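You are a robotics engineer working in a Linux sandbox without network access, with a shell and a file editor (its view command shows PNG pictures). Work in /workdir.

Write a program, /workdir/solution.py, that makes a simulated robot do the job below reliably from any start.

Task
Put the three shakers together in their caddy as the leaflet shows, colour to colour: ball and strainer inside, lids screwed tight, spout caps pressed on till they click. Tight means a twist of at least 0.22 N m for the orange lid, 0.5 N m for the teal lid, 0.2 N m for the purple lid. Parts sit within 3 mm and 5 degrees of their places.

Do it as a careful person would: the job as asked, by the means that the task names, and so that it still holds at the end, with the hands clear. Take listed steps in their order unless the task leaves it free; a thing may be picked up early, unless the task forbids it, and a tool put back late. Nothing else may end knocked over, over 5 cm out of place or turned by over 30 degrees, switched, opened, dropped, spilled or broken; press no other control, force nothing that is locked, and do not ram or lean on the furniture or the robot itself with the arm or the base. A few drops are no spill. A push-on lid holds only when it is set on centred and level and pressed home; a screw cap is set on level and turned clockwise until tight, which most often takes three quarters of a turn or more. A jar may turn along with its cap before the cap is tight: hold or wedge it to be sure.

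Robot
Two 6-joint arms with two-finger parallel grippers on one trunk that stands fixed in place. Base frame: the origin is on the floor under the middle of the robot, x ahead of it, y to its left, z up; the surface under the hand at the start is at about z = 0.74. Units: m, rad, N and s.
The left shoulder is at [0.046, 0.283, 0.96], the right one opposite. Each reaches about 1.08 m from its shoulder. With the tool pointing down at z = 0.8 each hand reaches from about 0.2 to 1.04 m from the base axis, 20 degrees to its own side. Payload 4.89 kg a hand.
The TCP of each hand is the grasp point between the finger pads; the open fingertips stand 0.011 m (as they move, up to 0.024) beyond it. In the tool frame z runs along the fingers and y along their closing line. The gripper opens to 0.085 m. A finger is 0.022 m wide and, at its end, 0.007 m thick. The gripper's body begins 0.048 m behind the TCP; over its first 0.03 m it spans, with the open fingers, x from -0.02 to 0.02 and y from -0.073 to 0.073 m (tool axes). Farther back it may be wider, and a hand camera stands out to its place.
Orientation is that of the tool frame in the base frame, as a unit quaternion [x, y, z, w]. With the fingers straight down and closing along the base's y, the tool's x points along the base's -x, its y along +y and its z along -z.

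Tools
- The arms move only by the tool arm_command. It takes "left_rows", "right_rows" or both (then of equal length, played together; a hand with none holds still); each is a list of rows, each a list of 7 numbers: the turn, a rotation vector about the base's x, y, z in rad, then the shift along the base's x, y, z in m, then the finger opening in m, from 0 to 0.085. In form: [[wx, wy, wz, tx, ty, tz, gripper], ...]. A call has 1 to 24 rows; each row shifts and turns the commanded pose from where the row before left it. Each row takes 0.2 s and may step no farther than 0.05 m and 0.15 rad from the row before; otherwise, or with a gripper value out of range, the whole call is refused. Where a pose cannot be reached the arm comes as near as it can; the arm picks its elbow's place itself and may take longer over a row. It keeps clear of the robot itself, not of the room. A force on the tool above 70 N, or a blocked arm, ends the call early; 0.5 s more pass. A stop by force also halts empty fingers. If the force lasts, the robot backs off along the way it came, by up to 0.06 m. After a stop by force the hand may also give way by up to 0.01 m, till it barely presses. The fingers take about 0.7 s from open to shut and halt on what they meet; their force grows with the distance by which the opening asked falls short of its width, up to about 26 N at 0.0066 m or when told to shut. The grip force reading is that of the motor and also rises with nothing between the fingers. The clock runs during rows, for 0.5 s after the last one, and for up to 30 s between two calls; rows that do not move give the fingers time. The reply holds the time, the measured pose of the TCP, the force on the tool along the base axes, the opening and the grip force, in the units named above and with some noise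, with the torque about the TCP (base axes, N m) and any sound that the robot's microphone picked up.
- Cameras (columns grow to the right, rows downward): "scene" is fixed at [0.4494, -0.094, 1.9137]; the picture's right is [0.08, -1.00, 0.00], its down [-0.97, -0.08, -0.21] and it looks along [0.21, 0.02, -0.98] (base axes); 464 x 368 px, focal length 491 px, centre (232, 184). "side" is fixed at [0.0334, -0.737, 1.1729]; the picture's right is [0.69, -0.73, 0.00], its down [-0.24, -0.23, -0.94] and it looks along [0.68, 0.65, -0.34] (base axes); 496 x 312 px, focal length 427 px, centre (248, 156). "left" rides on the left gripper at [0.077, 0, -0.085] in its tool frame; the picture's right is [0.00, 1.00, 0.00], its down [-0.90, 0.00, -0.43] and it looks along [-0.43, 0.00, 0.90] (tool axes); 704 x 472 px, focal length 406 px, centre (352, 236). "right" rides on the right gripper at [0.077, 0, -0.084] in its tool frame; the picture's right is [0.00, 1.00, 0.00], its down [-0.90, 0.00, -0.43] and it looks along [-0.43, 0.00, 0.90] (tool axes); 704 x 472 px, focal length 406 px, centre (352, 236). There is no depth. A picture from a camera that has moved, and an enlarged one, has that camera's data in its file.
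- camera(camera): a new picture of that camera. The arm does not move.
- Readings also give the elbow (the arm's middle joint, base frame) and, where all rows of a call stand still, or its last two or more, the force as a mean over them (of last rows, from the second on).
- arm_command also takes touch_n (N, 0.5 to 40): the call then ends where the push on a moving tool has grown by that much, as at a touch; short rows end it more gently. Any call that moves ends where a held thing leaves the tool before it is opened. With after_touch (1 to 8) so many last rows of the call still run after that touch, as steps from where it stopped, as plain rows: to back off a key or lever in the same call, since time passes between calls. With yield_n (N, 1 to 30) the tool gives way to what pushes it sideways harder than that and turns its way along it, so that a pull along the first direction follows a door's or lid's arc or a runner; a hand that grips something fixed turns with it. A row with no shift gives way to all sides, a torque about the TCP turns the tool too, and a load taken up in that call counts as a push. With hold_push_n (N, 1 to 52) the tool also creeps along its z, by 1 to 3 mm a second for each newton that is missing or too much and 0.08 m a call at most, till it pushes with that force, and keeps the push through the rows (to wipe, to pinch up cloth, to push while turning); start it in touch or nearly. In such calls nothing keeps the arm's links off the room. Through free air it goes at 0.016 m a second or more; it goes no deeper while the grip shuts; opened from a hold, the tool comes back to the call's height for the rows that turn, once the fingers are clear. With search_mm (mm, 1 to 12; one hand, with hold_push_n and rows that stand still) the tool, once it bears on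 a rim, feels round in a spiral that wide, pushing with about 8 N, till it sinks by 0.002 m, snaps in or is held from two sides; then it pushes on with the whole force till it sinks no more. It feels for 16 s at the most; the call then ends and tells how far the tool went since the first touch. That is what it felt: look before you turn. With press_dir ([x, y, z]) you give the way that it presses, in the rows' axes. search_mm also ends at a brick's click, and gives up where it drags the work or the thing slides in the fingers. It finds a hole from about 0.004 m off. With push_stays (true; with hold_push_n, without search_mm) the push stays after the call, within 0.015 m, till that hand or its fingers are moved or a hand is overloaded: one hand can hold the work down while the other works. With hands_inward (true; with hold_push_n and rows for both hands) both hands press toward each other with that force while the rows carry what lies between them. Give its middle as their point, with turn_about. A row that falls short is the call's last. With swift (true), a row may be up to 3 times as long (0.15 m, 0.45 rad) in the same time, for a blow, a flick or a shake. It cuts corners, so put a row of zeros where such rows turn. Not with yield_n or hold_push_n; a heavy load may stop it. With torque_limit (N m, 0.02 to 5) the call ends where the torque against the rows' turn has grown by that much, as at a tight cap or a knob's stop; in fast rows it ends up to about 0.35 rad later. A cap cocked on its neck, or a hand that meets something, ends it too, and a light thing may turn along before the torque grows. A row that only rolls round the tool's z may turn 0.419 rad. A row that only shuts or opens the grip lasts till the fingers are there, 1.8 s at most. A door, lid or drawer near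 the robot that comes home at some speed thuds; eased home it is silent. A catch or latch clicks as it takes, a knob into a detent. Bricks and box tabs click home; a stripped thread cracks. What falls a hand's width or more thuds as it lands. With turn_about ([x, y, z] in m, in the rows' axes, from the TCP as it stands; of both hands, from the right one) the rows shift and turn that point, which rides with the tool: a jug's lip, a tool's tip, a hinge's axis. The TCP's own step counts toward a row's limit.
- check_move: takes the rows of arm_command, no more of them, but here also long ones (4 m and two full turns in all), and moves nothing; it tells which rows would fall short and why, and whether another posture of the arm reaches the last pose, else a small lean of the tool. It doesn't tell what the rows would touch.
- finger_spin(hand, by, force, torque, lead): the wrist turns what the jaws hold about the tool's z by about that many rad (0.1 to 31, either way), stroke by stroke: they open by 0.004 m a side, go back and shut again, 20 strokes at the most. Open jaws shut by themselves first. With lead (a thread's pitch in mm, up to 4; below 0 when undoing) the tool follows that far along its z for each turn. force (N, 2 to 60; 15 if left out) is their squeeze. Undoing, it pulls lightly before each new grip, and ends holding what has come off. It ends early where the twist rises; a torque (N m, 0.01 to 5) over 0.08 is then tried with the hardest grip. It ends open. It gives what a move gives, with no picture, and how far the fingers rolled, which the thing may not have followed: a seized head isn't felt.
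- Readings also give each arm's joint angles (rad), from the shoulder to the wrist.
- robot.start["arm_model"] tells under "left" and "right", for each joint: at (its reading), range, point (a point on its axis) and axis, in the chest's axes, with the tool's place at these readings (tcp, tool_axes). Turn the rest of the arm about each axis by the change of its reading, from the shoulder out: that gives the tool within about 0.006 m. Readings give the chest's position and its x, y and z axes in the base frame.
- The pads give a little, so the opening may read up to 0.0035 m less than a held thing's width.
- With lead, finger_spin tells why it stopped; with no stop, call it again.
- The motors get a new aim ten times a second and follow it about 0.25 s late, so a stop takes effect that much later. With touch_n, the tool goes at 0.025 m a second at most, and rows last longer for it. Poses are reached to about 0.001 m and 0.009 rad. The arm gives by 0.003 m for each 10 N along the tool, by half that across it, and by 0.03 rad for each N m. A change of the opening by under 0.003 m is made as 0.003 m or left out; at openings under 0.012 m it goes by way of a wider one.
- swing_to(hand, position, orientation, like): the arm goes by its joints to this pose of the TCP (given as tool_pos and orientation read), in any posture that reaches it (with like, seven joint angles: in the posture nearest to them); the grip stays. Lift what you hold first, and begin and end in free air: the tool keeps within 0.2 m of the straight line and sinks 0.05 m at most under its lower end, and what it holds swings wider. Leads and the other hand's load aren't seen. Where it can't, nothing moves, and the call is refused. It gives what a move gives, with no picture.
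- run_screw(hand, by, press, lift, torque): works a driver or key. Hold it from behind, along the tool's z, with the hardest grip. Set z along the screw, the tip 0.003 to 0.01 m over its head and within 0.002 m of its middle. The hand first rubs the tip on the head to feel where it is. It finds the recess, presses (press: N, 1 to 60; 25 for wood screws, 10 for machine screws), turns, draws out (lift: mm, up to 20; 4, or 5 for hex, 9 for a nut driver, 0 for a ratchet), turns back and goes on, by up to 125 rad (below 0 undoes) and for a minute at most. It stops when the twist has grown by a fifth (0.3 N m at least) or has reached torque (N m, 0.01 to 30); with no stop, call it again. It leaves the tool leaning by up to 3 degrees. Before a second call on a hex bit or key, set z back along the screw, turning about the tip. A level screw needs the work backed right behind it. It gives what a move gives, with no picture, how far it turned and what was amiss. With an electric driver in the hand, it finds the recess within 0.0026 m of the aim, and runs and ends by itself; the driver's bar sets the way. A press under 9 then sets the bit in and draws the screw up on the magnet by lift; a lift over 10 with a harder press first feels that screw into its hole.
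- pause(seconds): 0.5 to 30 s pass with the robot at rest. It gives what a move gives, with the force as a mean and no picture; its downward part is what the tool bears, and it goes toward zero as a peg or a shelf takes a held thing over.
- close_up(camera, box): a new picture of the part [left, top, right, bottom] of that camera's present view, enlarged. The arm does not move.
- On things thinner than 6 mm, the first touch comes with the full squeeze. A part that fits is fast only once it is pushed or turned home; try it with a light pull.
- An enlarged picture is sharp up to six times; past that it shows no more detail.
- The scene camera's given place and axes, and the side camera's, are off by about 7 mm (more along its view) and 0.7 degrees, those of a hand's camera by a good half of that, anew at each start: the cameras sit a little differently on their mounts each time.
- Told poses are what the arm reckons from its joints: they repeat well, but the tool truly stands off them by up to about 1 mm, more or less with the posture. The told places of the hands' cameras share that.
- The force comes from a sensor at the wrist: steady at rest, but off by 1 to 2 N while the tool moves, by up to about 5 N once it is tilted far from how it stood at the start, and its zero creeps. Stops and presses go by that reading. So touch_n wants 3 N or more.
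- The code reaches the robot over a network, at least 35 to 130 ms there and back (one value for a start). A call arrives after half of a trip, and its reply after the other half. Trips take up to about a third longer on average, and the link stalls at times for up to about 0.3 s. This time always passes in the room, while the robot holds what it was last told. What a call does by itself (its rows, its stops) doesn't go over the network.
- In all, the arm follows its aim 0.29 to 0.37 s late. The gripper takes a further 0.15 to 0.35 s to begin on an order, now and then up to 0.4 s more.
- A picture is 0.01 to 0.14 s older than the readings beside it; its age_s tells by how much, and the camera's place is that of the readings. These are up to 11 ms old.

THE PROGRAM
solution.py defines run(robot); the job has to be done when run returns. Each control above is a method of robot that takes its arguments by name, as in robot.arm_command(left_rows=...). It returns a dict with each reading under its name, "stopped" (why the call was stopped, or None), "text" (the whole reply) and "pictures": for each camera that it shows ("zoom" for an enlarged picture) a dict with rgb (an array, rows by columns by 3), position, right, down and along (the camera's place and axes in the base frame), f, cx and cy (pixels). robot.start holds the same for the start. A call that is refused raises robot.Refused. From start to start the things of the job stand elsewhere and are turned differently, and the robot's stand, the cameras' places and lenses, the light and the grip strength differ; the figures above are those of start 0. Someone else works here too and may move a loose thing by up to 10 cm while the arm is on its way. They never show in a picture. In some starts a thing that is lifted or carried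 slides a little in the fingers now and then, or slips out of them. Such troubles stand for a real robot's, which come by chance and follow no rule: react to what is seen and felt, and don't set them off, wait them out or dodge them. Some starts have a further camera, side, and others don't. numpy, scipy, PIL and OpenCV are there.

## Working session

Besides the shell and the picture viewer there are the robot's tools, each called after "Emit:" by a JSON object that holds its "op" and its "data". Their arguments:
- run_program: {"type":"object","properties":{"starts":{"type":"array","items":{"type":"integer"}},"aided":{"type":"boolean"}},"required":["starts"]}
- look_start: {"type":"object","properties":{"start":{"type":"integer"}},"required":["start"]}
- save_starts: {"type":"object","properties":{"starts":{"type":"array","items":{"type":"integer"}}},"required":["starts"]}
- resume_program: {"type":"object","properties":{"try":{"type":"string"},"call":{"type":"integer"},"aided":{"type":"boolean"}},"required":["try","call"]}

Start 0 reads:
t: 0.0
left_tool_pos: [0.6504, 0.2265, 1.0624]
left_orientation: [0.0, 1.0, 0.0, 0.0]
left_contact_force: [0.0, 0.0, 0.0]
left_moment: [0.0, 0.0, 0.0]
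left_gripper_width: 0.0852
left_grip_force: 0.2
left_joint angles: [0.099, 0.286, 0.0, 1.449, 1.733, 1.571, 0.099]
left_elbow: [0.1789, 0.401, 1.3678]
right_tool_pos: [0.5903, -0.2211, 1.0603]
right_orientation: [0.001, 1.0, 0.0, 0.0]
right_contact_force: [0.0, 0.0, 0.0]
right_moment: [0.0, 0.0, 0.0]
right_gripper_width: 0.0852
right_grip_force: 0.1
right_joint angles: [0.12, 0.155, 0.0, 1.614, 1.77, 1.571, 0.122]
right_elbow: [0.125, -0.4052, 1.3799]
chest position: [0.0001, -0.0001, 0.9599]
chest axes: [[1.0, -0.0004, 0.0], [0.0004, 1.0, 0.0], [0.0, 0.0, 1.0]]
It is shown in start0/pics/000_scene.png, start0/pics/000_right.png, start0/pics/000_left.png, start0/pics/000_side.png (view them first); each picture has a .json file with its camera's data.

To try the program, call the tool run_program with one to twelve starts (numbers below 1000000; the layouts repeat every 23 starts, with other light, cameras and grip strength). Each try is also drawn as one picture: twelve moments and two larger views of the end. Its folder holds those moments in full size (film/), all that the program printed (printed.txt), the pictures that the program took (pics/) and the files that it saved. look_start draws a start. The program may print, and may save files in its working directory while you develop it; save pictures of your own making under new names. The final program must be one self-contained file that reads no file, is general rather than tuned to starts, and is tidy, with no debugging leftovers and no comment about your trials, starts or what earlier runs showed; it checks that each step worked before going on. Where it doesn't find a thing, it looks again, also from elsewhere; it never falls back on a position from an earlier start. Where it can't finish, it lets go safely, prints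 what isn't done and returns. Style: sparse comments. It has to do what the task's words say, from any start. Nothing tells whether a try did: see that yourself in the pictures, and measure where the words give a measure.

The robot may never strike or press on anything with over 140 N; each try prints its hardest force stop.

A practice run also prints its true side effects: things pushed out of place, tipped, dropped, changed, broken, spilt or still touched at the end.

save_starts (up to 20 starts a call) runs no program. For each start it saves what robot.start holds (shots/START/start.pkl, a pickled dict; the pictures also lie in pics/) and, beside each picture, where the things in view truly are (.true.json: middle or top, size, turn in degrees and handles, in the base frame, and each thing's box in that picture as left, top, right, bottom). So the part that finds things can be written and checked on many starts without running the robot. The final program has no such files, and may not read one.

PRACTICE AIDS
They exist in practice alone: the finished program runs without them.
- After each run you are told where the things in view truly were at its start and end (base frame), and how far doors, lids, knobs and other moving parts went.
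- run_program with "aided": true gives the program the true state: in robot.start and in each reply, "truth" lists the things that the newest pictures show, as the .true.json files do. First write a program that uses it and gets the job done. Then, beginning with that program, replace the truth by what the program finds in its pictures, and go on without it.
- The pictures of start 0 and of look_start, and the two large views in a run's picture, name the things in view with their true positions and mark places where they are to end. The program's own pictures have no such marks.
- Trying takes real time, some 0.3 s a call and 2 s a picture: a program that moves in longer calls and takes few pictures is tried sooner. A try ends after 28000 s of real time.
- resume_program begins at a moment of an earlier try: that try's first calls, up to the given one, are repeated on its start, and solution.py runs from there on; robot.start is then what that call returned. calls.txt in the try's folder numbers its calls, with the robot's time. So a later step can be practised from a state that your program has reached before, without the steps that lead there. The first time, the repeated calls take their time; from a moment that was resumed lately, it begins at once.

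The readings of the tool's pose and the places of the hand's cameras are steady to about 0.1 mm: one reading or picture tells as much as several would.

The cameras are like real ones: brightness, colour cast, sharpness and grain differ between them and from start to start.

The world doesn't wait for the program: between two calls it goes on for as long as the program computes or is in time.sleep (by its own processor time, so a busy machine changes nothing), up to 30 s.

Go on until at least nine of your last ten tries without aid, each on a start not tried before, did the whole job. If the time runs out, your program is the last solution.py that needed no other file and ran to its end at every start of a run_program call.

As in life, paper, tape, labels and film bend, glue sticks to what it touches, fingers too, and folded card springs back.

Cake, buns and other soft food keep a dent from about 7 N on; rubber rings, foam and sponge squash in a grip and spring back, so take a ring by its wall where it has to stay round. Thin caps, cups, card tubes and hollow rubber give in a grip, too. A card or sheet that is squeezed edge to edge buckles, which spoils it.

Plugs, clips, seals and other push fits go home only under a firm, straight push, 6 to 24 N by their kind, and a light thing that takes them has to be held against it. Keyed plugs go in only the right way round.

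```bash
cd /workdir; ls -laR . | head -50; for f in start0/pics/*.json; do echo $f; cat $f; echo; done; nproc; free -g; python3 -c "import cv2, scipy, numpy; print(cv2.__version__, scipy.__version__, numpy.__version__)"; python3 --version
```

```text
.:
total 16
drwxr-xr-x  4 agent agent 4096 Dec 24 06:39 .
drwxr-xr-x 22 root  root  4096 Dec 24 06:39 ..
drwxr-xr-x  2 agent agent 4096 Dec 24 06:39 pics
drwxr-xr-x  3 agent agent 4096 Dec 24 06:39 start0

./pics:
total 8
drwxr-xr-x 2 agent agent 4096 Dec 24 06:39 .
drwxr-xr-x 4 agent agent 4096 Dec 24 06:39 ..

./start0:
total 12
drwxr-xr-x 3 agent agent 4096 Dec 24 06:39 .
drwxr-xr-x 4 agent agent 4096 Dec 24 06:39 ..
drwxr-xr-x 2 agent agent 4096 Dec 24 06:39 pics

./start0/pics:
total 1408
drwxr-xr-x 2 agent agent   4096 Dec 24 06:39 .
drwxr-xr-x 3 agent agent   4096 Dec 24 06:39 ..
-rw-r--r-- 1 agent agent    194 Jan  1  1970 000_left.json
-rw-r--r-- 1 agent agent 456530 Jan  1  1970 000_left.png
-rw-r--r-- 1 agent agent    194 Jan  1  1970 000_right.json
-rw-r--r-- 1 agent agent 428303 Jan  1  1970 000_right.png
-rw-r--r-- 1 agent agent    197 Jan  1  1970 000_scene.json
-rw-r--r-- 1 agent agent 282513 Jan  1  1970 000_scene.png
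-rw-r--r-- 1 agent agent    196 Jan  1  1970 000_side.json
-rw-r--r-- 1 agent agent 244955 Jan  1  1970 000_side.png
start0/pics/000_left.json
{"position": [0.5746, 0.226, 1.1467], "right": [0.0012, 1.0, 0.0002], "down": [0.9035, -0.0011, 0.4286], "along": [0.4286, -0.0003, -0.9035], "f": 405.9, "cx": 352.0, "cy": 236.0, "age_s": 0.03}
start0/pics/000_right.json
{"position": [0.513, -0.221, 1.145], "right": [0.0021, 1.0, 0.0005], "down": [0.9034, -0.0021, 0.4288], "along": [0.4288, -0.0005, -0.9034], "f": 405.9, "cx": 352.0, "cy": 236.0, "age_s": 0.032}
start0/pics/000_scene.json
{"position": [0.4494, -0.094, 1.9137], "right": [0.079, -0.9969, 0.0], "down": [-0.9748, -0.0773, -0.2091], "along": [0.2084, 0.0165, -0.9779], "f": 491.4, "cx": 232.0, "cy": 184.0, "age_s": 0.029}
start0/pics/000_side.json
{"position": [0.0334, -0.737, 1.1729], "right": [0.6877, -0.726, 0.0], "down": [-0.2439, -0.231, -0.9419], "along": [0.6839, 0.6477, -0.3359], "f": 427.4, "cx": 248.0, "cy": 156.0, "age_s": 0.023}
2
               total        used        free      shared  buff/cache   available
Mem:               3           0           3           0           0           3
Swap:              0           0           0
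4.12.0 1.16.1 2.3.5
Python 3.13.15
```

View /workdir/start0/pics/000_scene.png

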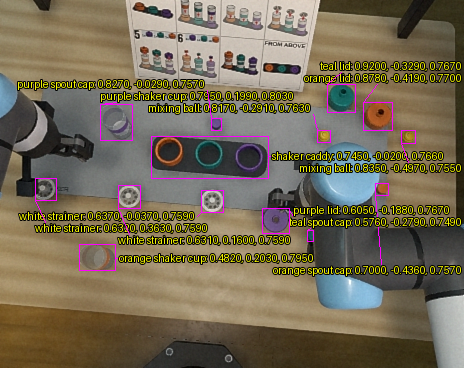

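View /workdir/start0/pics/000_right.png

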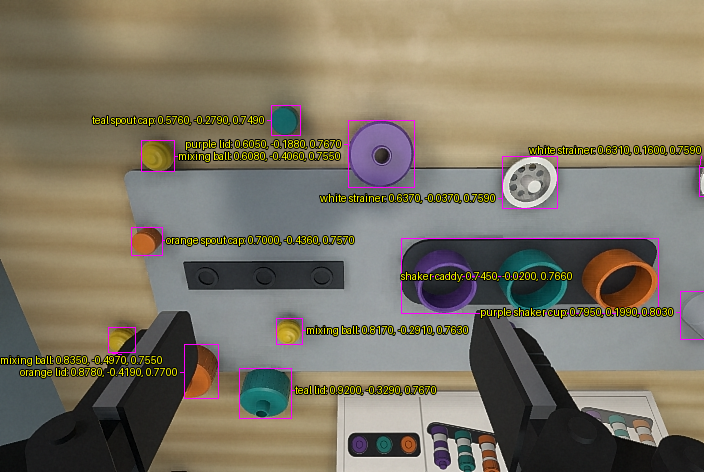

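View /workdir/start0/pics/000_left.png

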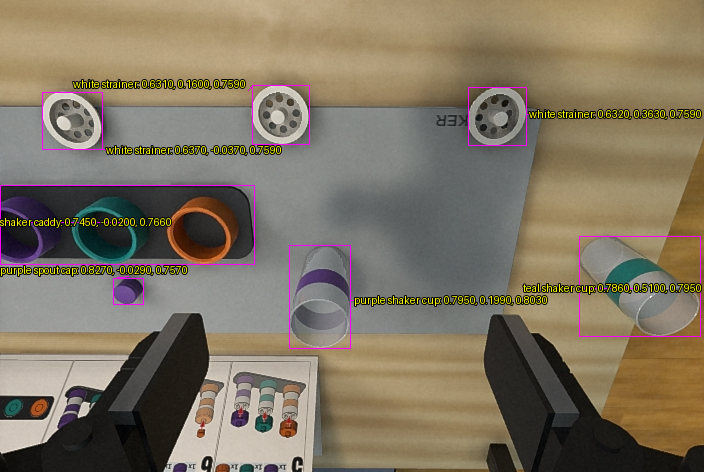

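View /workdir/start0/pics/000_side.png

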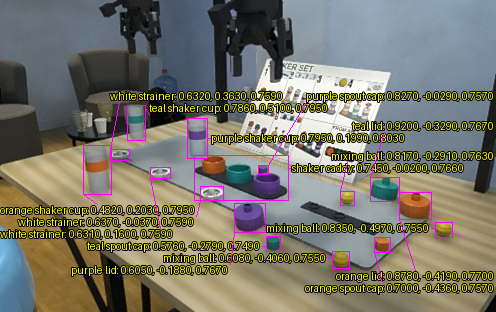

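Emit:
{"op": "save_starts", "data": {"starts": [0,1,2,3,4,5,6,7,8,9,10,11]}}

```text
shots/0: start.pkl, pics/000_scene.true.json, pics/000_right.true.json, pics/000_left.true.json, pics/000_side.true.json
shots/1: start.pkl, pics/000_scene.true.json, pics/000_right.true.json, pics/000_left.true.json, pics/000_side.true.json
shots/2: start.pkl, pics/000_scene.true.json, pics/000_right.true.json, pics/000_left.true.json, pics/000_side.true.json
shots/3: start.pkl, pics/000_scene.true.json, pics/000_right.true.json, pics/000_left.true.json, pics/000_side.true.json
shots/4: start.pkl, pics/000_scene.true.json, pics/000_right.true.json, pics/000_left.true.json, pics/000_side.true.json
shots/5: start.pkl, pics/000_scene.true.json, pics/000_right.true.json, pics/000_left.true.json, pics/000_side.true.json
shots/6: start.pkl, pics/000_scene.true.json, pics/000_right.true.json, pics/000_left.true.json, pics/000_side.true.json
shots/7: start.pkl, pics/000_scene.true.json, pics/000_right.true.json, pics/000_left.true.json, pics/000_side.true.json
shots/8: start.pkl, pics/000_scene.true.json, pics/000_right.true.json, pics/000_left.true.json, pics/000_side.true.json
shots/9: start.pkl, pics/000_scene.true.json, pics/000_right.true.json, pics/000_left.true.json, pics/000_side.true.json
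shots/10: start.pkl, pics/000_scene.true.json, pics/000_right.true.json, pics/000_left.true.json, pics/000_side.true.json
shots/11: start.pkl, pics/000_scene.true.json, pics/000_right.true.json, pics/000_left.true.json, pics/000_side.true.json
```

```bash
cd /workdir; ls -R shots | head -40; cat shots/0/pics/*scene.true.json; 
```

```text
shots:
0
1
10
11
2
3
4
5
6
7
8
9

shots/0:
pics
start.pkl

shots/0/pics:
000_left.json
000_left.png
000_left.true.json
000_right.json
000_right.png
000_right.true.json
000_scene.json
000_scene.png
000_scene.true.json
000_side.json
000_side.png
000_side.true.json

shots/1:
pics
start.pkl

shots/1/pics:
000_left.json
000_left.png
000_left.true.json
{"time_s": 0.0, "things": [{"name": "shaker caddy", "centre": [0.745, -0.02, 0.766], "size": [0.28, 0.084, 0.036], "yaw": -90.0, "tilt": 0, "foot_top_z": [0.748, 0.784], "box": [151, 136, 268, 178]}, {"name": "orange shaker cup", "centre": [0.482, 0.203, 0.795], "size": [0.054, 0.054, 0.11], "yaw": 119.0, "tilt": 0, "foot_top_z": [0.74, 0.85], "box": [79, 244, 115, 270]}, {"name": "mixing ball", "centre": [0.835, -0.497, 0.755], "size": [0.03, 0.03, 0.03], "yaw": 114.0, "tilt": 0, "foot_top_z": [0.74, 0.77], "box": [401, 130, 415, 143]}, {"name": "white strainer", "centre": [0.637, -0.037, 0.759], "size": [0.053, 0.053, 0.022], "yaw": 31.0, "tilt": 0, "foot_top_z": [0.748, 0.77], "box": [201, 190, 223, 212]}, {"name": "teal shaker cup", "centre": [0.786, 0.51, 0.795], "size": [0.054, 0.054, 0.11], "yaw": -52.0, "tilt": 0, "foot_top_z": [0.74, 0.85]}, {"name": "mixing ball", "centre": [0.817, -0.291, 0.763], "size": [0.03, 0.03, 0.03], "yaw": -113.0, "tilt": 0, "foot_top_z": [0.748, 0.778], "box": [317, 130, 330, 142]}, {"name": "white strainer", "centre": [0.632, 0.363, 0.759], "size": [0.053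, 0.053, 0.022], "yaw": 97.0, "tilt": 0, "foot_top_z": [0.748, 0.77], "box": [35, 178, 56, 200]}, {"name": "purple shaker cup", "centre": [0.795, 0.199, 0.803], "size": [0.054, 0.054, 0.11], "yaw": 39.0, "tilt": 0, "foot_top_z": [0.748, 0.858], "box": [100, 104, 132, 140]}, {"name": "mixing ball", "centre": [0.608, -0.406, 0.755], "size": [0.03, 0.03, 0.03], "yaw": -179.0, "tilt": 0, "foot_top_z": [0.74, 0.77]}, {"name": "white strainer", "centre": [0.631, 0.16, 0.759], "size": [0.053, 0.053, 0.022], "yaw": 94.0, "tilt": 0, "foot_top_z": [0.748, 0.77], "box": [118, 185, 140, 208]}, {"name": "orange lid", "centre": [0.878, -0.419, 0.77], "size": [0.061, 0.061, 0.045], "yaw": -23.0, "tilt": 0, "foot_top_z": [0.748, 0.793], "box": [363, 102, 392, 130]}, {"name": "orange spout cap", "centre": [0.7, -0.436, 0.757], "size": [0.026, 0.026, 0.018], "yaw": -141.0, "tilt": 0, "foot_top_z": [0.748, 0.766], "box": [375, 183, 388, 195]}, {"name": "teal lid", "centre": [0.92, -0.329, 0.767], "size": [0.061, 0.061, 0.045], "yaw": -15.0, "tilt": 9, "foot_top_z": [0.739, 0.795], "box": [327, 84, 355, 112]}, {"name": "teal spout cap", "centre": [0.576, -0.279, 0.749], "size": [0.026, 0.026, 0.018], "yaw": 180.0, "tilt": 0, "foot_top_z": [0.74, 0.758], "box": [307, 230, 313, 241]}, {"name": "purple lid", "centre": [0.605, -0.188, 0.767], "size": [0.061, 0.061, 0.045], "yaw": 39.0, "tilt": 10, "foot_top_z": [0.738, 0.797], "box": [262, 208, 289, 233]}, {"name": "purple spout cap", "centre": [0.827, -0.029, 0.757], "size": [0.026, 0.026, 0.018], "yaw": -156.0, "tilt": 0, "foot_top_z": [0.748, 0.766], "box": [211, 118, 221, 130]}]}
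```

Emit:
{"op": "save_starts", "data": {"starts": [12,13,14,15,16,17,18,19,20,21,22]}}

```text
shots/12: start.pkl, pics/000_scene.true.json, pics/000_right.true.json, pics/000_left.true.json, pics/000_side.true.json
shots/13: start.pkl, pics/000_scene.true.json, pics/000_right.true.json, pics/000_left.true.json, pics/000_side.true.json
shots/14: start.pkl, pics/000_scene.true.json, pics/000_right.true.json, pics/000_left.true.json, pics/000_side.true.json
shots/15: start.pkl, pics/000_scene.true.json, pics/000_right.true.json, pics/000_left.true.json, pics/000_side.true.json
shots/16: start.pkl, pics/000_scene.true.json, pics/000_right.true.json, pics/000_left.true.json, pics/000_side.true.json
shots/17: start.pkl, pics/000_scene.true.json, pics/000_right.true.json, pics/000_left.true.json, pics/000_side.true.json
shots/18: start.pkl, pics/000_scene.true.json, pics/000_right.true.json, pics/000_left.true.json, pics/000_side.true.json
shots/19: start.pkl, pics/000_scene.true.json, pics/000_right.true.json, pics/000_left.true.json, pics/000_side.true.json
shots/20: start.pkl, pics/000_scene.true.json, pics/000_right.true.json, pics/000_left.true.json, pics/000_side.true.json
shots/21: start.pkl, pics/000_scene.true.json, pics/000_right.true.json, pics/000_left.true.json, pics/000_side.true.json
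shots/22: start.pkl, pics/000_scene.true.json, pics/000_right.true.json, pics/000_left.true.json, pics/000_side.true.json
```

```bash
cd /workdir; python3 - <<'E'
import pickle, json
s=pickle.load(open('shots/0/start.pkl','rb'))
for k,v in s.items():
    if k=='pictures':
        print(k,{a:{c:(d if c!='rgb' else d.shape) for c,d in b.items()} for a,b in v.items()})
    else: print(k, v)
E
cat > solution.py <<'E'
import numpy as np
def run(robot):
    r = robot.close_up(camera="scene", box=[120, 0, 320, 100])
    print(r['text'])
    print({k:v for k,v in r.items() if k not in('text','pictures')})
    print({a:{c:(d if c!='rgb' else d.shape) for c,d in b.items()} for a,b in r['pictures'].items()})
    r = robot.close_up(camera="side", box=[240, 50, 400, 190])
    print({a:{c:(d if c!='rgb' else d.shape) for c,d in b.items()} for a,b in r['pictures'].items()})
    r = robot.close_up(camera="side", box=[250, 55, 330, 125])
    r = robot.close_up(camera="side", box=[310, 65, 390, 135])
    r = robot.close_up(camera="side", box=[240, 105, 320, 175])
    r = robot.close_up(camera="side", box=[300, 115, 380, 185])
    r = robot.close_up(camera="side", box=[70, 135, 150, 205])
    r = robot.close_up(camera="side", box=[190, 145, 290, 240])
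    r = robot.close_up(camera="side", box=[330, 165, 460, 275])
    r = robot.close_up(camera="right", box=[330, 100, 450, 200])
    r = robot.close_up(camera="right", box=[480, 130, 580, 230])
    r = robot.close_up(camera="right", box=[160, 240, 360, 420])
    r = robot.close_up(camera="right", box=[390, 220, 670, 330])
    r = robot.close_up(camera="left", box=[270, 230, 390, 360])
    r = robot.arm_command(left_rows=[[0,0,0,0,0,0.01,0.085]])
    print(r['text'])
    print({k:v for k,v in r.items() if k not in('text','pictures')})
    print({a:{c:(d if c!='rgb' else d.shape) for c,d in b.items()} for a,b in r['pictures'].items()})
    print([m for m in dir(robot)])
E
```

```text
stopped None
text t: 0.0
left_tool_pos: [0.6504, 0.2265, 1.0624]
left_orientation: [0.0, 1.0, 0.0, 0.0]
left_contact_force: [0.0, 0.0, 0.0]
left_moment: [0.0, 0.0, 0.0]
left_gripper_width: 0.0852
left_grip_force: 0.2
left_joint angles: [0.099, 0.286, 0.0, 1.449, 1.733, 1.571, 0.099]
left_elbow: [0.1789, 0.401, 1.3678]
right_tool_pos: [0.5903, -0.2211, 1.0603]
right_orientation: [0.001, 1.0, 0.0, 0.0]
right_contact_force: [0.0, 0.0, 0.0]
right_moment: [0.0, 0.0, 0.0]
right_gripper_width: 0.0852
right_grip_force: 0.1
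right_joint angles: [0.12, 0.155, 0.0, 1.614, 1.77, 1.571, 0.122]
right_elbow: [0.125, -0.4052, 1.3799]
chest position: [0.0001, -0.0001, 0.9599]
chest axes: [[1.0, -0.0004, 0.0], [0.0004, 1.0, 0.0], [0.0, 0.0, 1.0]]
t 0.0
left_tool_pos [0.6504, 0.2265, 1.0624]
left_orientation [0.0, 1.0, 0.0, 0.0]
left_contact_force [0.0, 0.0, 0.0]
left_moment [0.0, 0.0, 0.0]
left_gripper_width 0.0852
left_grip_force 0.2
left_joint angles [0.099, 0.286, 0.0, 1.449, 1.733, 1.571, 0.099]
left_elbow [0.1789, 0.401, 1.3678]
right_tool_pos [0.5903, -0.2211, 1.0603]
right_orientation [0.001, 1.0, 0.0, 0.0]
right_contact_force [0.0, 0.0, 0.0]
right_moment [0.0, 0.0, 0.0]
right_gripper_width 0.0852
right_grip_force 0.1
right_joint angles [0.12, 0.155, 0.0, 1.614, 1.77, 1.571, 0.122]
right_elbow [0.125, -0.4052, 1.3799]
chest position [0.0001, -0.0001, 0.9599]
chest axes [[1.0, -0.0004, 0.0], [0.0004, 1.0, 0.0], [0.0, 0.0, 1.0]]
pictures {'scene': {'position': array([ 0.4494, -0.094 ,  1.9137]), 'right': array([ 0.079 , -0.9969,  0.    ]), 'down': array([-0.9748, -0.0773, -0.2091]), 'along': array([ 0.2084,  0.0165, -0.9779]), 'f': 491.4, 'cx': 232.0, 'cy': 184.0, 'age_s': 0.029, 'rgb': (368, 464, 3)}, 'right': {'position': array([ 0.513, -0.221,  1.145]), 'right': array([2.1e-03, 1.0e+00, 5.0e-04]), 'down': array([ 0.9034, -0.0021,  0.4288]), 'along': array([ 4.288e-01, -5.000e-04, -9.034e-01]), 'f': 405.9, 'cx': 352.0, 'cy': 236.0, 'age_s': 0.032, 'rgb': (472, 704, 3)}, 'left': {'position': array([0.5746, 0.226 , 1.1467]), 'right': array([1.2e-03, 1.0e+00, 2.0e-04]), 'down': array([ 0.9035, -0.0011,  0.4286]), 'along': array([ 4.286e-01, -3.000e-04, -9.035e-01]), 'f': 405.9, 'cx': 352.0, 'cy': 236.0, 'age_s': 0.03, 'rgb': (472, 704, 3)}, 'side': {'position': array([ 0.0334, -0.737 ,  1.1729]),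 'right': array([ 0.6877, -0.726 ,  0.    ]), 'down': array([-0.2439, -0.231 , -0.9419]), 'along': array([ 0.6839,  0.6477, -0.3359]), 'f': 427.4, 'cx': 248.0, 'cy': 156.0, 'age_s': 0.023, 'rgb': (312, 496, 3)}}
arm_model {'left': {'at': [0.09896, 0.28536, 0.0, 1.44793, 1.73329, 1.57062, 0.09861], 'range': [[-2.96706, 2.96706], [-1.65806, 1.95477], [0.0, 0.0], [0.03491, 2.86234], [-1.15192, 4.76475], [-2.96706, 2.96706], [-3.05433, 3.05433]], 'point': [[0.06, 0.42, 0.0], [0.0464, 0.2827, 0.0], [0.0464, 0.2827, 0.0], [0.1784, 0.4012, 0.4078], [0.5633, 0.363, 0.3443], [0.5508, 0.2366, 0.3443], [0.6503, 0.2267, 0.2443]], 'axis': [[0.0, 0.0, -1.0], [0.0987, 0.9951, 0.0], [0.0, 0.0, 0.0], [0.0987, 0.9951, 0.0], [-0.0987, -0.9951, 0.0], [0.9951, -0.0987, -0.0002], [0.0002, 0.0002, 1.0]], 'slides': [False, False, False, False, False, False, False], 'tcp': [0.6503, 0.2267, 0.1023], 'tool_axes': [[-1.0, 0.0003, 0.0002], [0.0003, 1.0, -0.0002], [-0.0002, -0.0002, -1.0]]}, 'right': {'at': [0.12025, 0.15603, 0.0, 1.61391, 1.77011, 1.5708, 0.12147], 'range': [[-2.96706, 2.96706], [-1.65806, 1.95477], [0.0, 0.0], [0.03491, 2.86234], [-1.15192, 4.76475], [-2.96706, 2.96706], [-3.05433, 3.05433]], 'point': [[0.06, -0.42, 0.0], [0.0434, -0.283, 0.0], [0.0434, -0.283, 0.0], [0.1247, -0.4051, 0.4198], [0.5062, -0.359, 0.3423], [0.4909, -0.2329, 0.3423], [0.5902, -0.2209, 0.2423]], 'axis': [[0.0, 0.0, 1.0], [-0.12, 0.9928, 0.0], [0.0, 0.0, 0.0], [-0.12, 0.9928, 0.0], [0.12, -0.9928, 0.0], [-0.9928, -0.12, -0.0001], [0.0001, 0.0, -1.0]], 'slides': [False, False, False, False, False, False, False], 'tcp': [0.5902, -0.2209, 0.1002], 'tool_axes': [[-1.0, 0.0012, -0.0001], [0.0012, 1.0, 0.0], [0.0001, 0.0, -1.0]]}}
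```

Emit:
{"op": "run_program", "data": {"starts": [0], "aided": true}}

```text
start 0: the program ran to its end; ended at 2 s after 15 calls; force stops 0; side effects: none; picture: runs/003_start0/film.png
truly, at the start (base frame, m): shaker caddy middle [0.745, -0.02, 0.766], turned -90.0 degrees; orange shaker cup middle [0.482, 0.203, 0.795], turned 119.0 degrees; mixing ball middle [0.835, -0.497, 0.755], turned 114.0 degrees; white strainer middle [0.637, -0.037, 0.759], turned 31.0 degrees; teal shaker cup middle [0.786, 0.51, 0.795], turned -52.0 degrees; mixing ball middle [0.817, -0.291, 0.763], turned -113.0 degrees; white strainer middle [0.632, 0.363, 0.759], turned 97.0 degrees; purple shaker cup middle [0.795, 0.199, 0.803], turned 39.0 degrees; mixing ball middle [0.608, -0.406, 0.755], turned -179.0 degrees; white strainer middle [0.631, 0.16, 0.759], turned 94.0 degrees; orange lid middle [0.878, -0.419, 0.77], turned -23.0 degrees; orange spout cap middle [0.7, -0.436, 0.757], turned -141.0 degrees; teal lid middle [0.92, -0.329, 0.767], turned -15.0 degrees; teal spout cap middle [0.576, -0.279, 0.749], turned 180.0 degrees; purple lid middle [0.605, -0.188, 0.767], turned 39.0 degrees; purple spout cap middle [0.827, -0.029, 0.757], turned -156.0 degrees
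truly, at the end (base frame, m): shaker caddy middle [0.745, -0.02, 0.766], turned -90.0 degrees; orange shaker cup middle [0.482, 0.203, 0.795], turned 119.0 degrees; mixing ball middle [0.835, -0.497, 0.755], turned 114.0 degrees; white strainer middle [0.637, -0.037, 0.759], turned 31.0 degrees; teal shaker cup middle [0.786, 0.51, 0.795], turned -52.0 degrees; mixing ball middle [0.817, -0.291, 0.763], turned -113.0 degrees; white strainer middle [0.632, 0.363, 0.759], turned 97.0 degrees; purple shaker cup middle [0.795, 0.199, 0.803], turned 39.0 degrees; mixing ball middle [0.608, -0.406, 0.755], turned -179.0 degrees; white strainer middle [0.631, 0.16, 0.759], turned 94.0 degrees; orange lid middle [0.878, -0.419, 0.77], turned -23.0 degrees; orange spout cap middle [0.7, -0.436, 0.757], turned -141.0 degrees; teal lid middle [0.92, -0.329, 0.767], turned -15.0 degrees; teal spout cap middle [0.576, -0.279, 0.749], turned 180.0 degrees; purple lid middle [0.605, -0.188, 0.767], turned 39.0 degrees; purple spout cap middle [0.827, -0.029, 0.757], turned -156.0 degrees
.74, 0.85]}, {'name': 'mixing ball', 'centre': [0.835, -0.497, 0.755], 'size': [0.03, 0.03, 0.03], 'yaw': 114.0, 'tilt': 0, 'foot_top_z': [0.74, 0.77]}, {'name': 'white strainer', 'centre': [0.637, -0.037, 0.759], 'size': [0.053, 0.053, 0.022], 'yaw': 31.0, 'tilt': 0, 'foot_top_z': [0.748, 0.77]}, {'name': 'teal shaker cup', 'centre': [0.786, 0.51, 0.795], 'size': [0.054, 0.054, 0.11], 'yaw': -52.0, 'tilt': 0, 'foot_top_z': [0.74, 0.85]}, {'name': 'mixing ball', 'centre': [0.817, -0.291, 0.763], 'size': [0.03, 0.03, 0.03], 'yaw': -113.0, 'tilt': 0, 'foot_top_z': [0.748, 0.778]}, {'name': 'white strainer', 'centre': [0.632, 0.363, 0.759], 'size': [0.053, 0.053, 0.022], 'yaw': 97.0, 'tilt': 0, 'foot_top_z':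 [0.748, 0.77]}, {'name': 'purple shaker cup', 'centre': [0.795, 0.199, 0.803], 'size': [0.054, 0.054, 0.11], 'yaw': 39.0, 'tilt': 0, 'foot_top_z': [0.748, 0.858]}, {'name': 'mixing ball', 'centre': [0.608, -0.406, 0.755], 'size': [0.03, 0.03, 0.03], 'yaw': -179.0, 'tilt': 0, 'foot_top_z': [0.74, 0.77]}, {'name': 'white strainer', 'centre': [0.631, 0.16, 0.759], 'size': [0.053, 0.053, 0.022], 'yaw': 94.0, 'tilt': 0, 'foot_top_z': [0.748, 0.77]}, {'name': 'orange lid', 'centre': [0.878, -0.419, 0.77], 'size': [0.061, 0.061, 0.045], 'yaw': -23.0, 'tilt': 0, 'foot_top_z': [0.748, 0.793]}, {'name': 'orange spout cap', 'centre': [0.7, -0.436, 0.757], 'size': [0.026, 0.026, 0.018], 'yaw': -141.0, 'tilt': 0, 'foot_top_z': [0.748, 0.766]}, {'name': 'teal lid', 'centre': [0.92, -0.329, 0.767], 'size': [0.061, 0.061, 0.045], 'yaw': -15.0, 'tilt': 9, 'foot_top_z': [0.739, 0.795]}, {'name': 'teal spout cap', 'centre': [0.576, -0.279, 0.749], 'size': [0.026, 0.026, 0.018], 'yaw': 180.0, 'tilt': 0, 'foot_top_z': [0.74, 0.758]}, {'name': 'purple lid', 'centre': [0.605, -0.188, 0.767], 'size': [0.061, 0.061, 0.045], 'yaw': 39.0, 'tilt': 10, 'foot_top_z': [0.738, 0.797]}, {'name': 'purple spout cap', 'centre': [0.827, -0.029, 0.757], 'size': [0.026, 0.026, 0.018], 'yaw': -156.0, 'tilt': 0, 'foot_top_z': [0.748, 0.766]}]}
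{}
['Refused', '__class__', '__delattr__', '__dict__', '__dir__', '__doc__', '__eq__', '__firstlineno__', '__format__', '__ge__', '__getattr__', '__getattribute__', '__getstate__', '__gt__', '__hash__', '__init__', '__init_subclass__', '__le__', '__lt__', '__module__', '__ne__', '__new__', '__reduce__', '__reduce_ex__', '__repr__', '__setattr__', '__sizeof__', '__static_attributes__', '__str__', '__subclasshook__', '__weakref__', '_answer', '_n', 'start']
```

```bash
cd /workdir; ls -R runs/003_start0; cat runs/003_start0/calls.txt; cut -c1-700 runs/003_start0/printed.txt
```

```text
runs/003_start0:
calls.txt
film
film.png
pics
printed.txt
solution.py

runs/003_start0/film:
00_0s.png
01_0s.png
02_0s.png
03_0s.png
04_0s.png
05_0s.png
06_2s.png
07_2s.png
08_2s.png
09_2s.png
10_2s.png
11_2s.png

runs/003_start0/pics:
000_left.json
000_left.png
000_right.json
000_right.png
000_scene.json
000_scene.png
000_side.json
000_side.png
001_zoom.json
001_zoom.png
002_zoom.json
002_zoom.png
003_zoom.json
003_zoom.png
004_zoom.json
004_zoom.png
005_zoom.json
005_zoom.png
006_zoom.json
006_zoom.png
007_zoom.json
007_zoom.png
008_zoom.json
008_zoom.png
009_zoom.json
009_zoom.png
010_zoom.json
010_zoom.png
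011_zoom.json
011_zoom.png
012_zoom.json
012_zoom.png
013_zoom.json
013_zoom.png
014_zoom.json
014_zoom.png
1 0.1 s close_up
2 0.1 s close_up
3 0.2 s close_up
4 0.3 s close_up
5 0.3 s close_up
6 0.4 s close_up
7 0.5 s close_up
8 0.5 s close_up
9 0.6 s close_up
10 0.6 s close_up
11 0.7 s close_up
12 0.8 s close_up
13 0.8 s close_up
14 0.9 s close_up
15 1.9 s arm_command
2.32 times; it has an f, cx and cy of its own
{'stopped': None, '2.32 times; it has an f, cx and cy of its own': '', 'truth': [{'name': 'shaker caddy', 'centre': [0.745, -0.02, 0.766], 'size': [0.28, 0.084, 0.036], 'yaw': -90.0, 'tilt': 0, 'foot_top_z': [0.748, 0.784]}, {'name': 'orange shaker cup', 'centre': [0.482, 0.203, 0.795], 'size': [0.054, 0.054, 0.11], 'yaw': 119.0, 'tilt': 0, 'foot_top_z': [0.74, 0.85]}, {'name': 'mixing ball', 'centre': [0.835, -0.497, 0.755], 'size': [0.03, 0.03, 0.03], 'yaw': 114.0, 'tilt': 0, 'foot_top_z': [0.74, 0.77]}, {'name': 'white strainer', 'centre': [0.637, -0.037, 0.759], 'size': [0.053, 0.053, 0.022], 'yaw': 31.0, 'tilt': 0, 'foot_top_z': [0.748, 0.77]}, {'name': 'teal shaker cup', 'centre': [0.7
{'zoom': {'position': array([ 0.4494, -0.094 ,  1.9137]), 'right': array([ 0.079 , -0.9969,  0.    ]), 'down': array([-0.9748, -0.0773, -0.2091]), 'along': array([ 0.2084,  0.0165, -0.9779]), 'f': 1140.0, 'cx': 259.8, 'cy': 426.9, 'age_s': 0.043, 'rgb': (368, 464, 3)}}
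{'zoom': {'position': array([ 0.0334, -0.737 ,  1.1729]), 'right': array([ 0.6877, -0.726 ,  0.    ]), 'down': array([-0.2439, -0.231 , -0.9419]), 'along': array([ 0.6839,  0.6477, -0.3359]), 'f': 952.5, 'cx': 87.5, 'cy': 236.2, 'age_s': 0.03, 'rgb': (312, 496, 3)}}
t: 1.9
left_tool_pos: [0.6504, 0.2268, 1.0722]
left_orientation: [0.0, 1.0, 0.0, 0.0]
left_contact_force: [-0.7, -0.4, -1.3]
left_moment: [0.07, -0.08, -0.01]
left_gripper_width: 0.0852
left_grip_force: 0.0
left_joint angles: [0.099, 0.283, 0.0, 1.428, 1.709, 1.571, 0.098]
left_elbow: [0.1769, 0.401, 1.3681]
right_tool_pos: [0.5905, -0.2209, 1.0602]
right_orientation: [0.001, 1.0, 0.0, 0.0]
right_contact_force: [0.0, 0.2, 0.1]
right_moment: [-0.02, 0.01, 0.0]
right_gripper_width: 0.0852
right_grip_force: 0.1
right_joint angles: [0.12, 0.155, 0.0, 1.614, 1.77, 1.571, 0.122]
right_elbow: [0.125, -0.4052, 1.3799]
left joints allow a turn about the tool's z of: [3.142, -2.967]
chest position: [0.0001, -0.0001, 0.9599]
chest axes: [[1.0, 0.0, 0.0], [0.0, 1.0, 0.0], [0.0, 0.0, 1.0]]
{'stopped': None, 't': 1.9, 'left_tool_pos': [0.6504, 0.2268, 1.0722], 'left_orientation': [0.0, 1.0, 0.0, 0.0], 'left_contact_force': [-0.7, -0.4, -1.3], 'left_moment': [0.07, -0.08, -0.01], 'left_gripper_width': 0.0852, 'left_grip_force': 0.0, 'left_joint angles': [0.099, 0.283, 0.0, 1.428, 1.709, 1.571, 0.098], 'left_elbow': [0.1769, 0.401, 1.3681], 'right_tool_pos': [0.5905, -0.2209, 1.0602], 'right_orientation': [0.001, 1.0, 0.0, 0.0], 'right_contact_force': [0.0, 0.2, 0.1], 'right_moment': [-0.02, 0.01, 0.0], 'right_gripper_width': 0.0852, 'right_grip_force': 0.1, 'right_joint angles': [0.12, 0.155, 0.0, 1.614, 1.77, 1.571, 0.122], 'right_elbow': [0.125, -0.4052, 1.3799], "left joints 
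{}
['Refused', '__class__', '__delattr__', '__dict__', '__dir__', '__doc__', '__eq__', '__firstlineno__', '__format__', '__ge__', '__getattr__', '__getattribute__', '__getstate__', '__gt__', '__hash__', '__init__', '__init_subclass__', '__le__', '__lt__', '__module__', '__ne__', '__new__', '__reduce__', '__reduce_ex__', '__repr__', '__setattr__', '__sizeof__', '__static_attributes__', '__str__', '__subclasshook__', '__weakref__', '_answer', '_n', 'start']
```

```bash
cd /workdir; mkdir -p tmp; cat > mont.py <<'E'
import sys, cv2, numpy as np
# usage: mont.py out cols scale files...
out, cols, sc = sys.argv[1], int(sys.argv[2]), float(sys.argv[3])
ims=[]
for f in sys.argv[4:]:
    im=cv2.imread(f)
    im=cv2.resize(im,None,fx=sc,fy=sc,interpolation=cv2.INTER_AREA if sc<1 else cv2.INTER_CUBIC)
    cv2.putText(im,'/'.join(f.split('/')[-3::2])[-28:],(3,12),cv2.FONT_HERSHEY_SIMPLEX,0.4,(0,255,255),1)
    ims.append(im)
h=max(i.shape[0] for i in ims); w=max(i.shape[1] for i in ims)
rows=(len(ims)+cols-1)//cols
M=np.zeros((rows*h,cols*w,3),np.uint8)
for k,i in enumerate(ims):
    M[k//cols*h:k//cols*h+i.shape[0],k%cols*w:k%cols*w+i.shape[1]]=i
cv2.imwrite(out,M)
E
P=runs/003_start0/pics
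python3 mont.py tmp/a.png 2 1.6 $P/003_zoom.png $P/004_zoom.png $P/005_zoom.png $P/006_zoom.png
python3 mont.py tmp/b.png 2 1.5 $P/001_zoom.png $P/007_zoom.png $P/008_zoom.png $P/009_zoom.png
python3 mont.py tmp/c.png 2 1 $P/010_zoom.png $P/011_zoom.png $P/012_zoom.png $P/013_zoom.png $P/014_zoom.png
```

```text
(no output)
```

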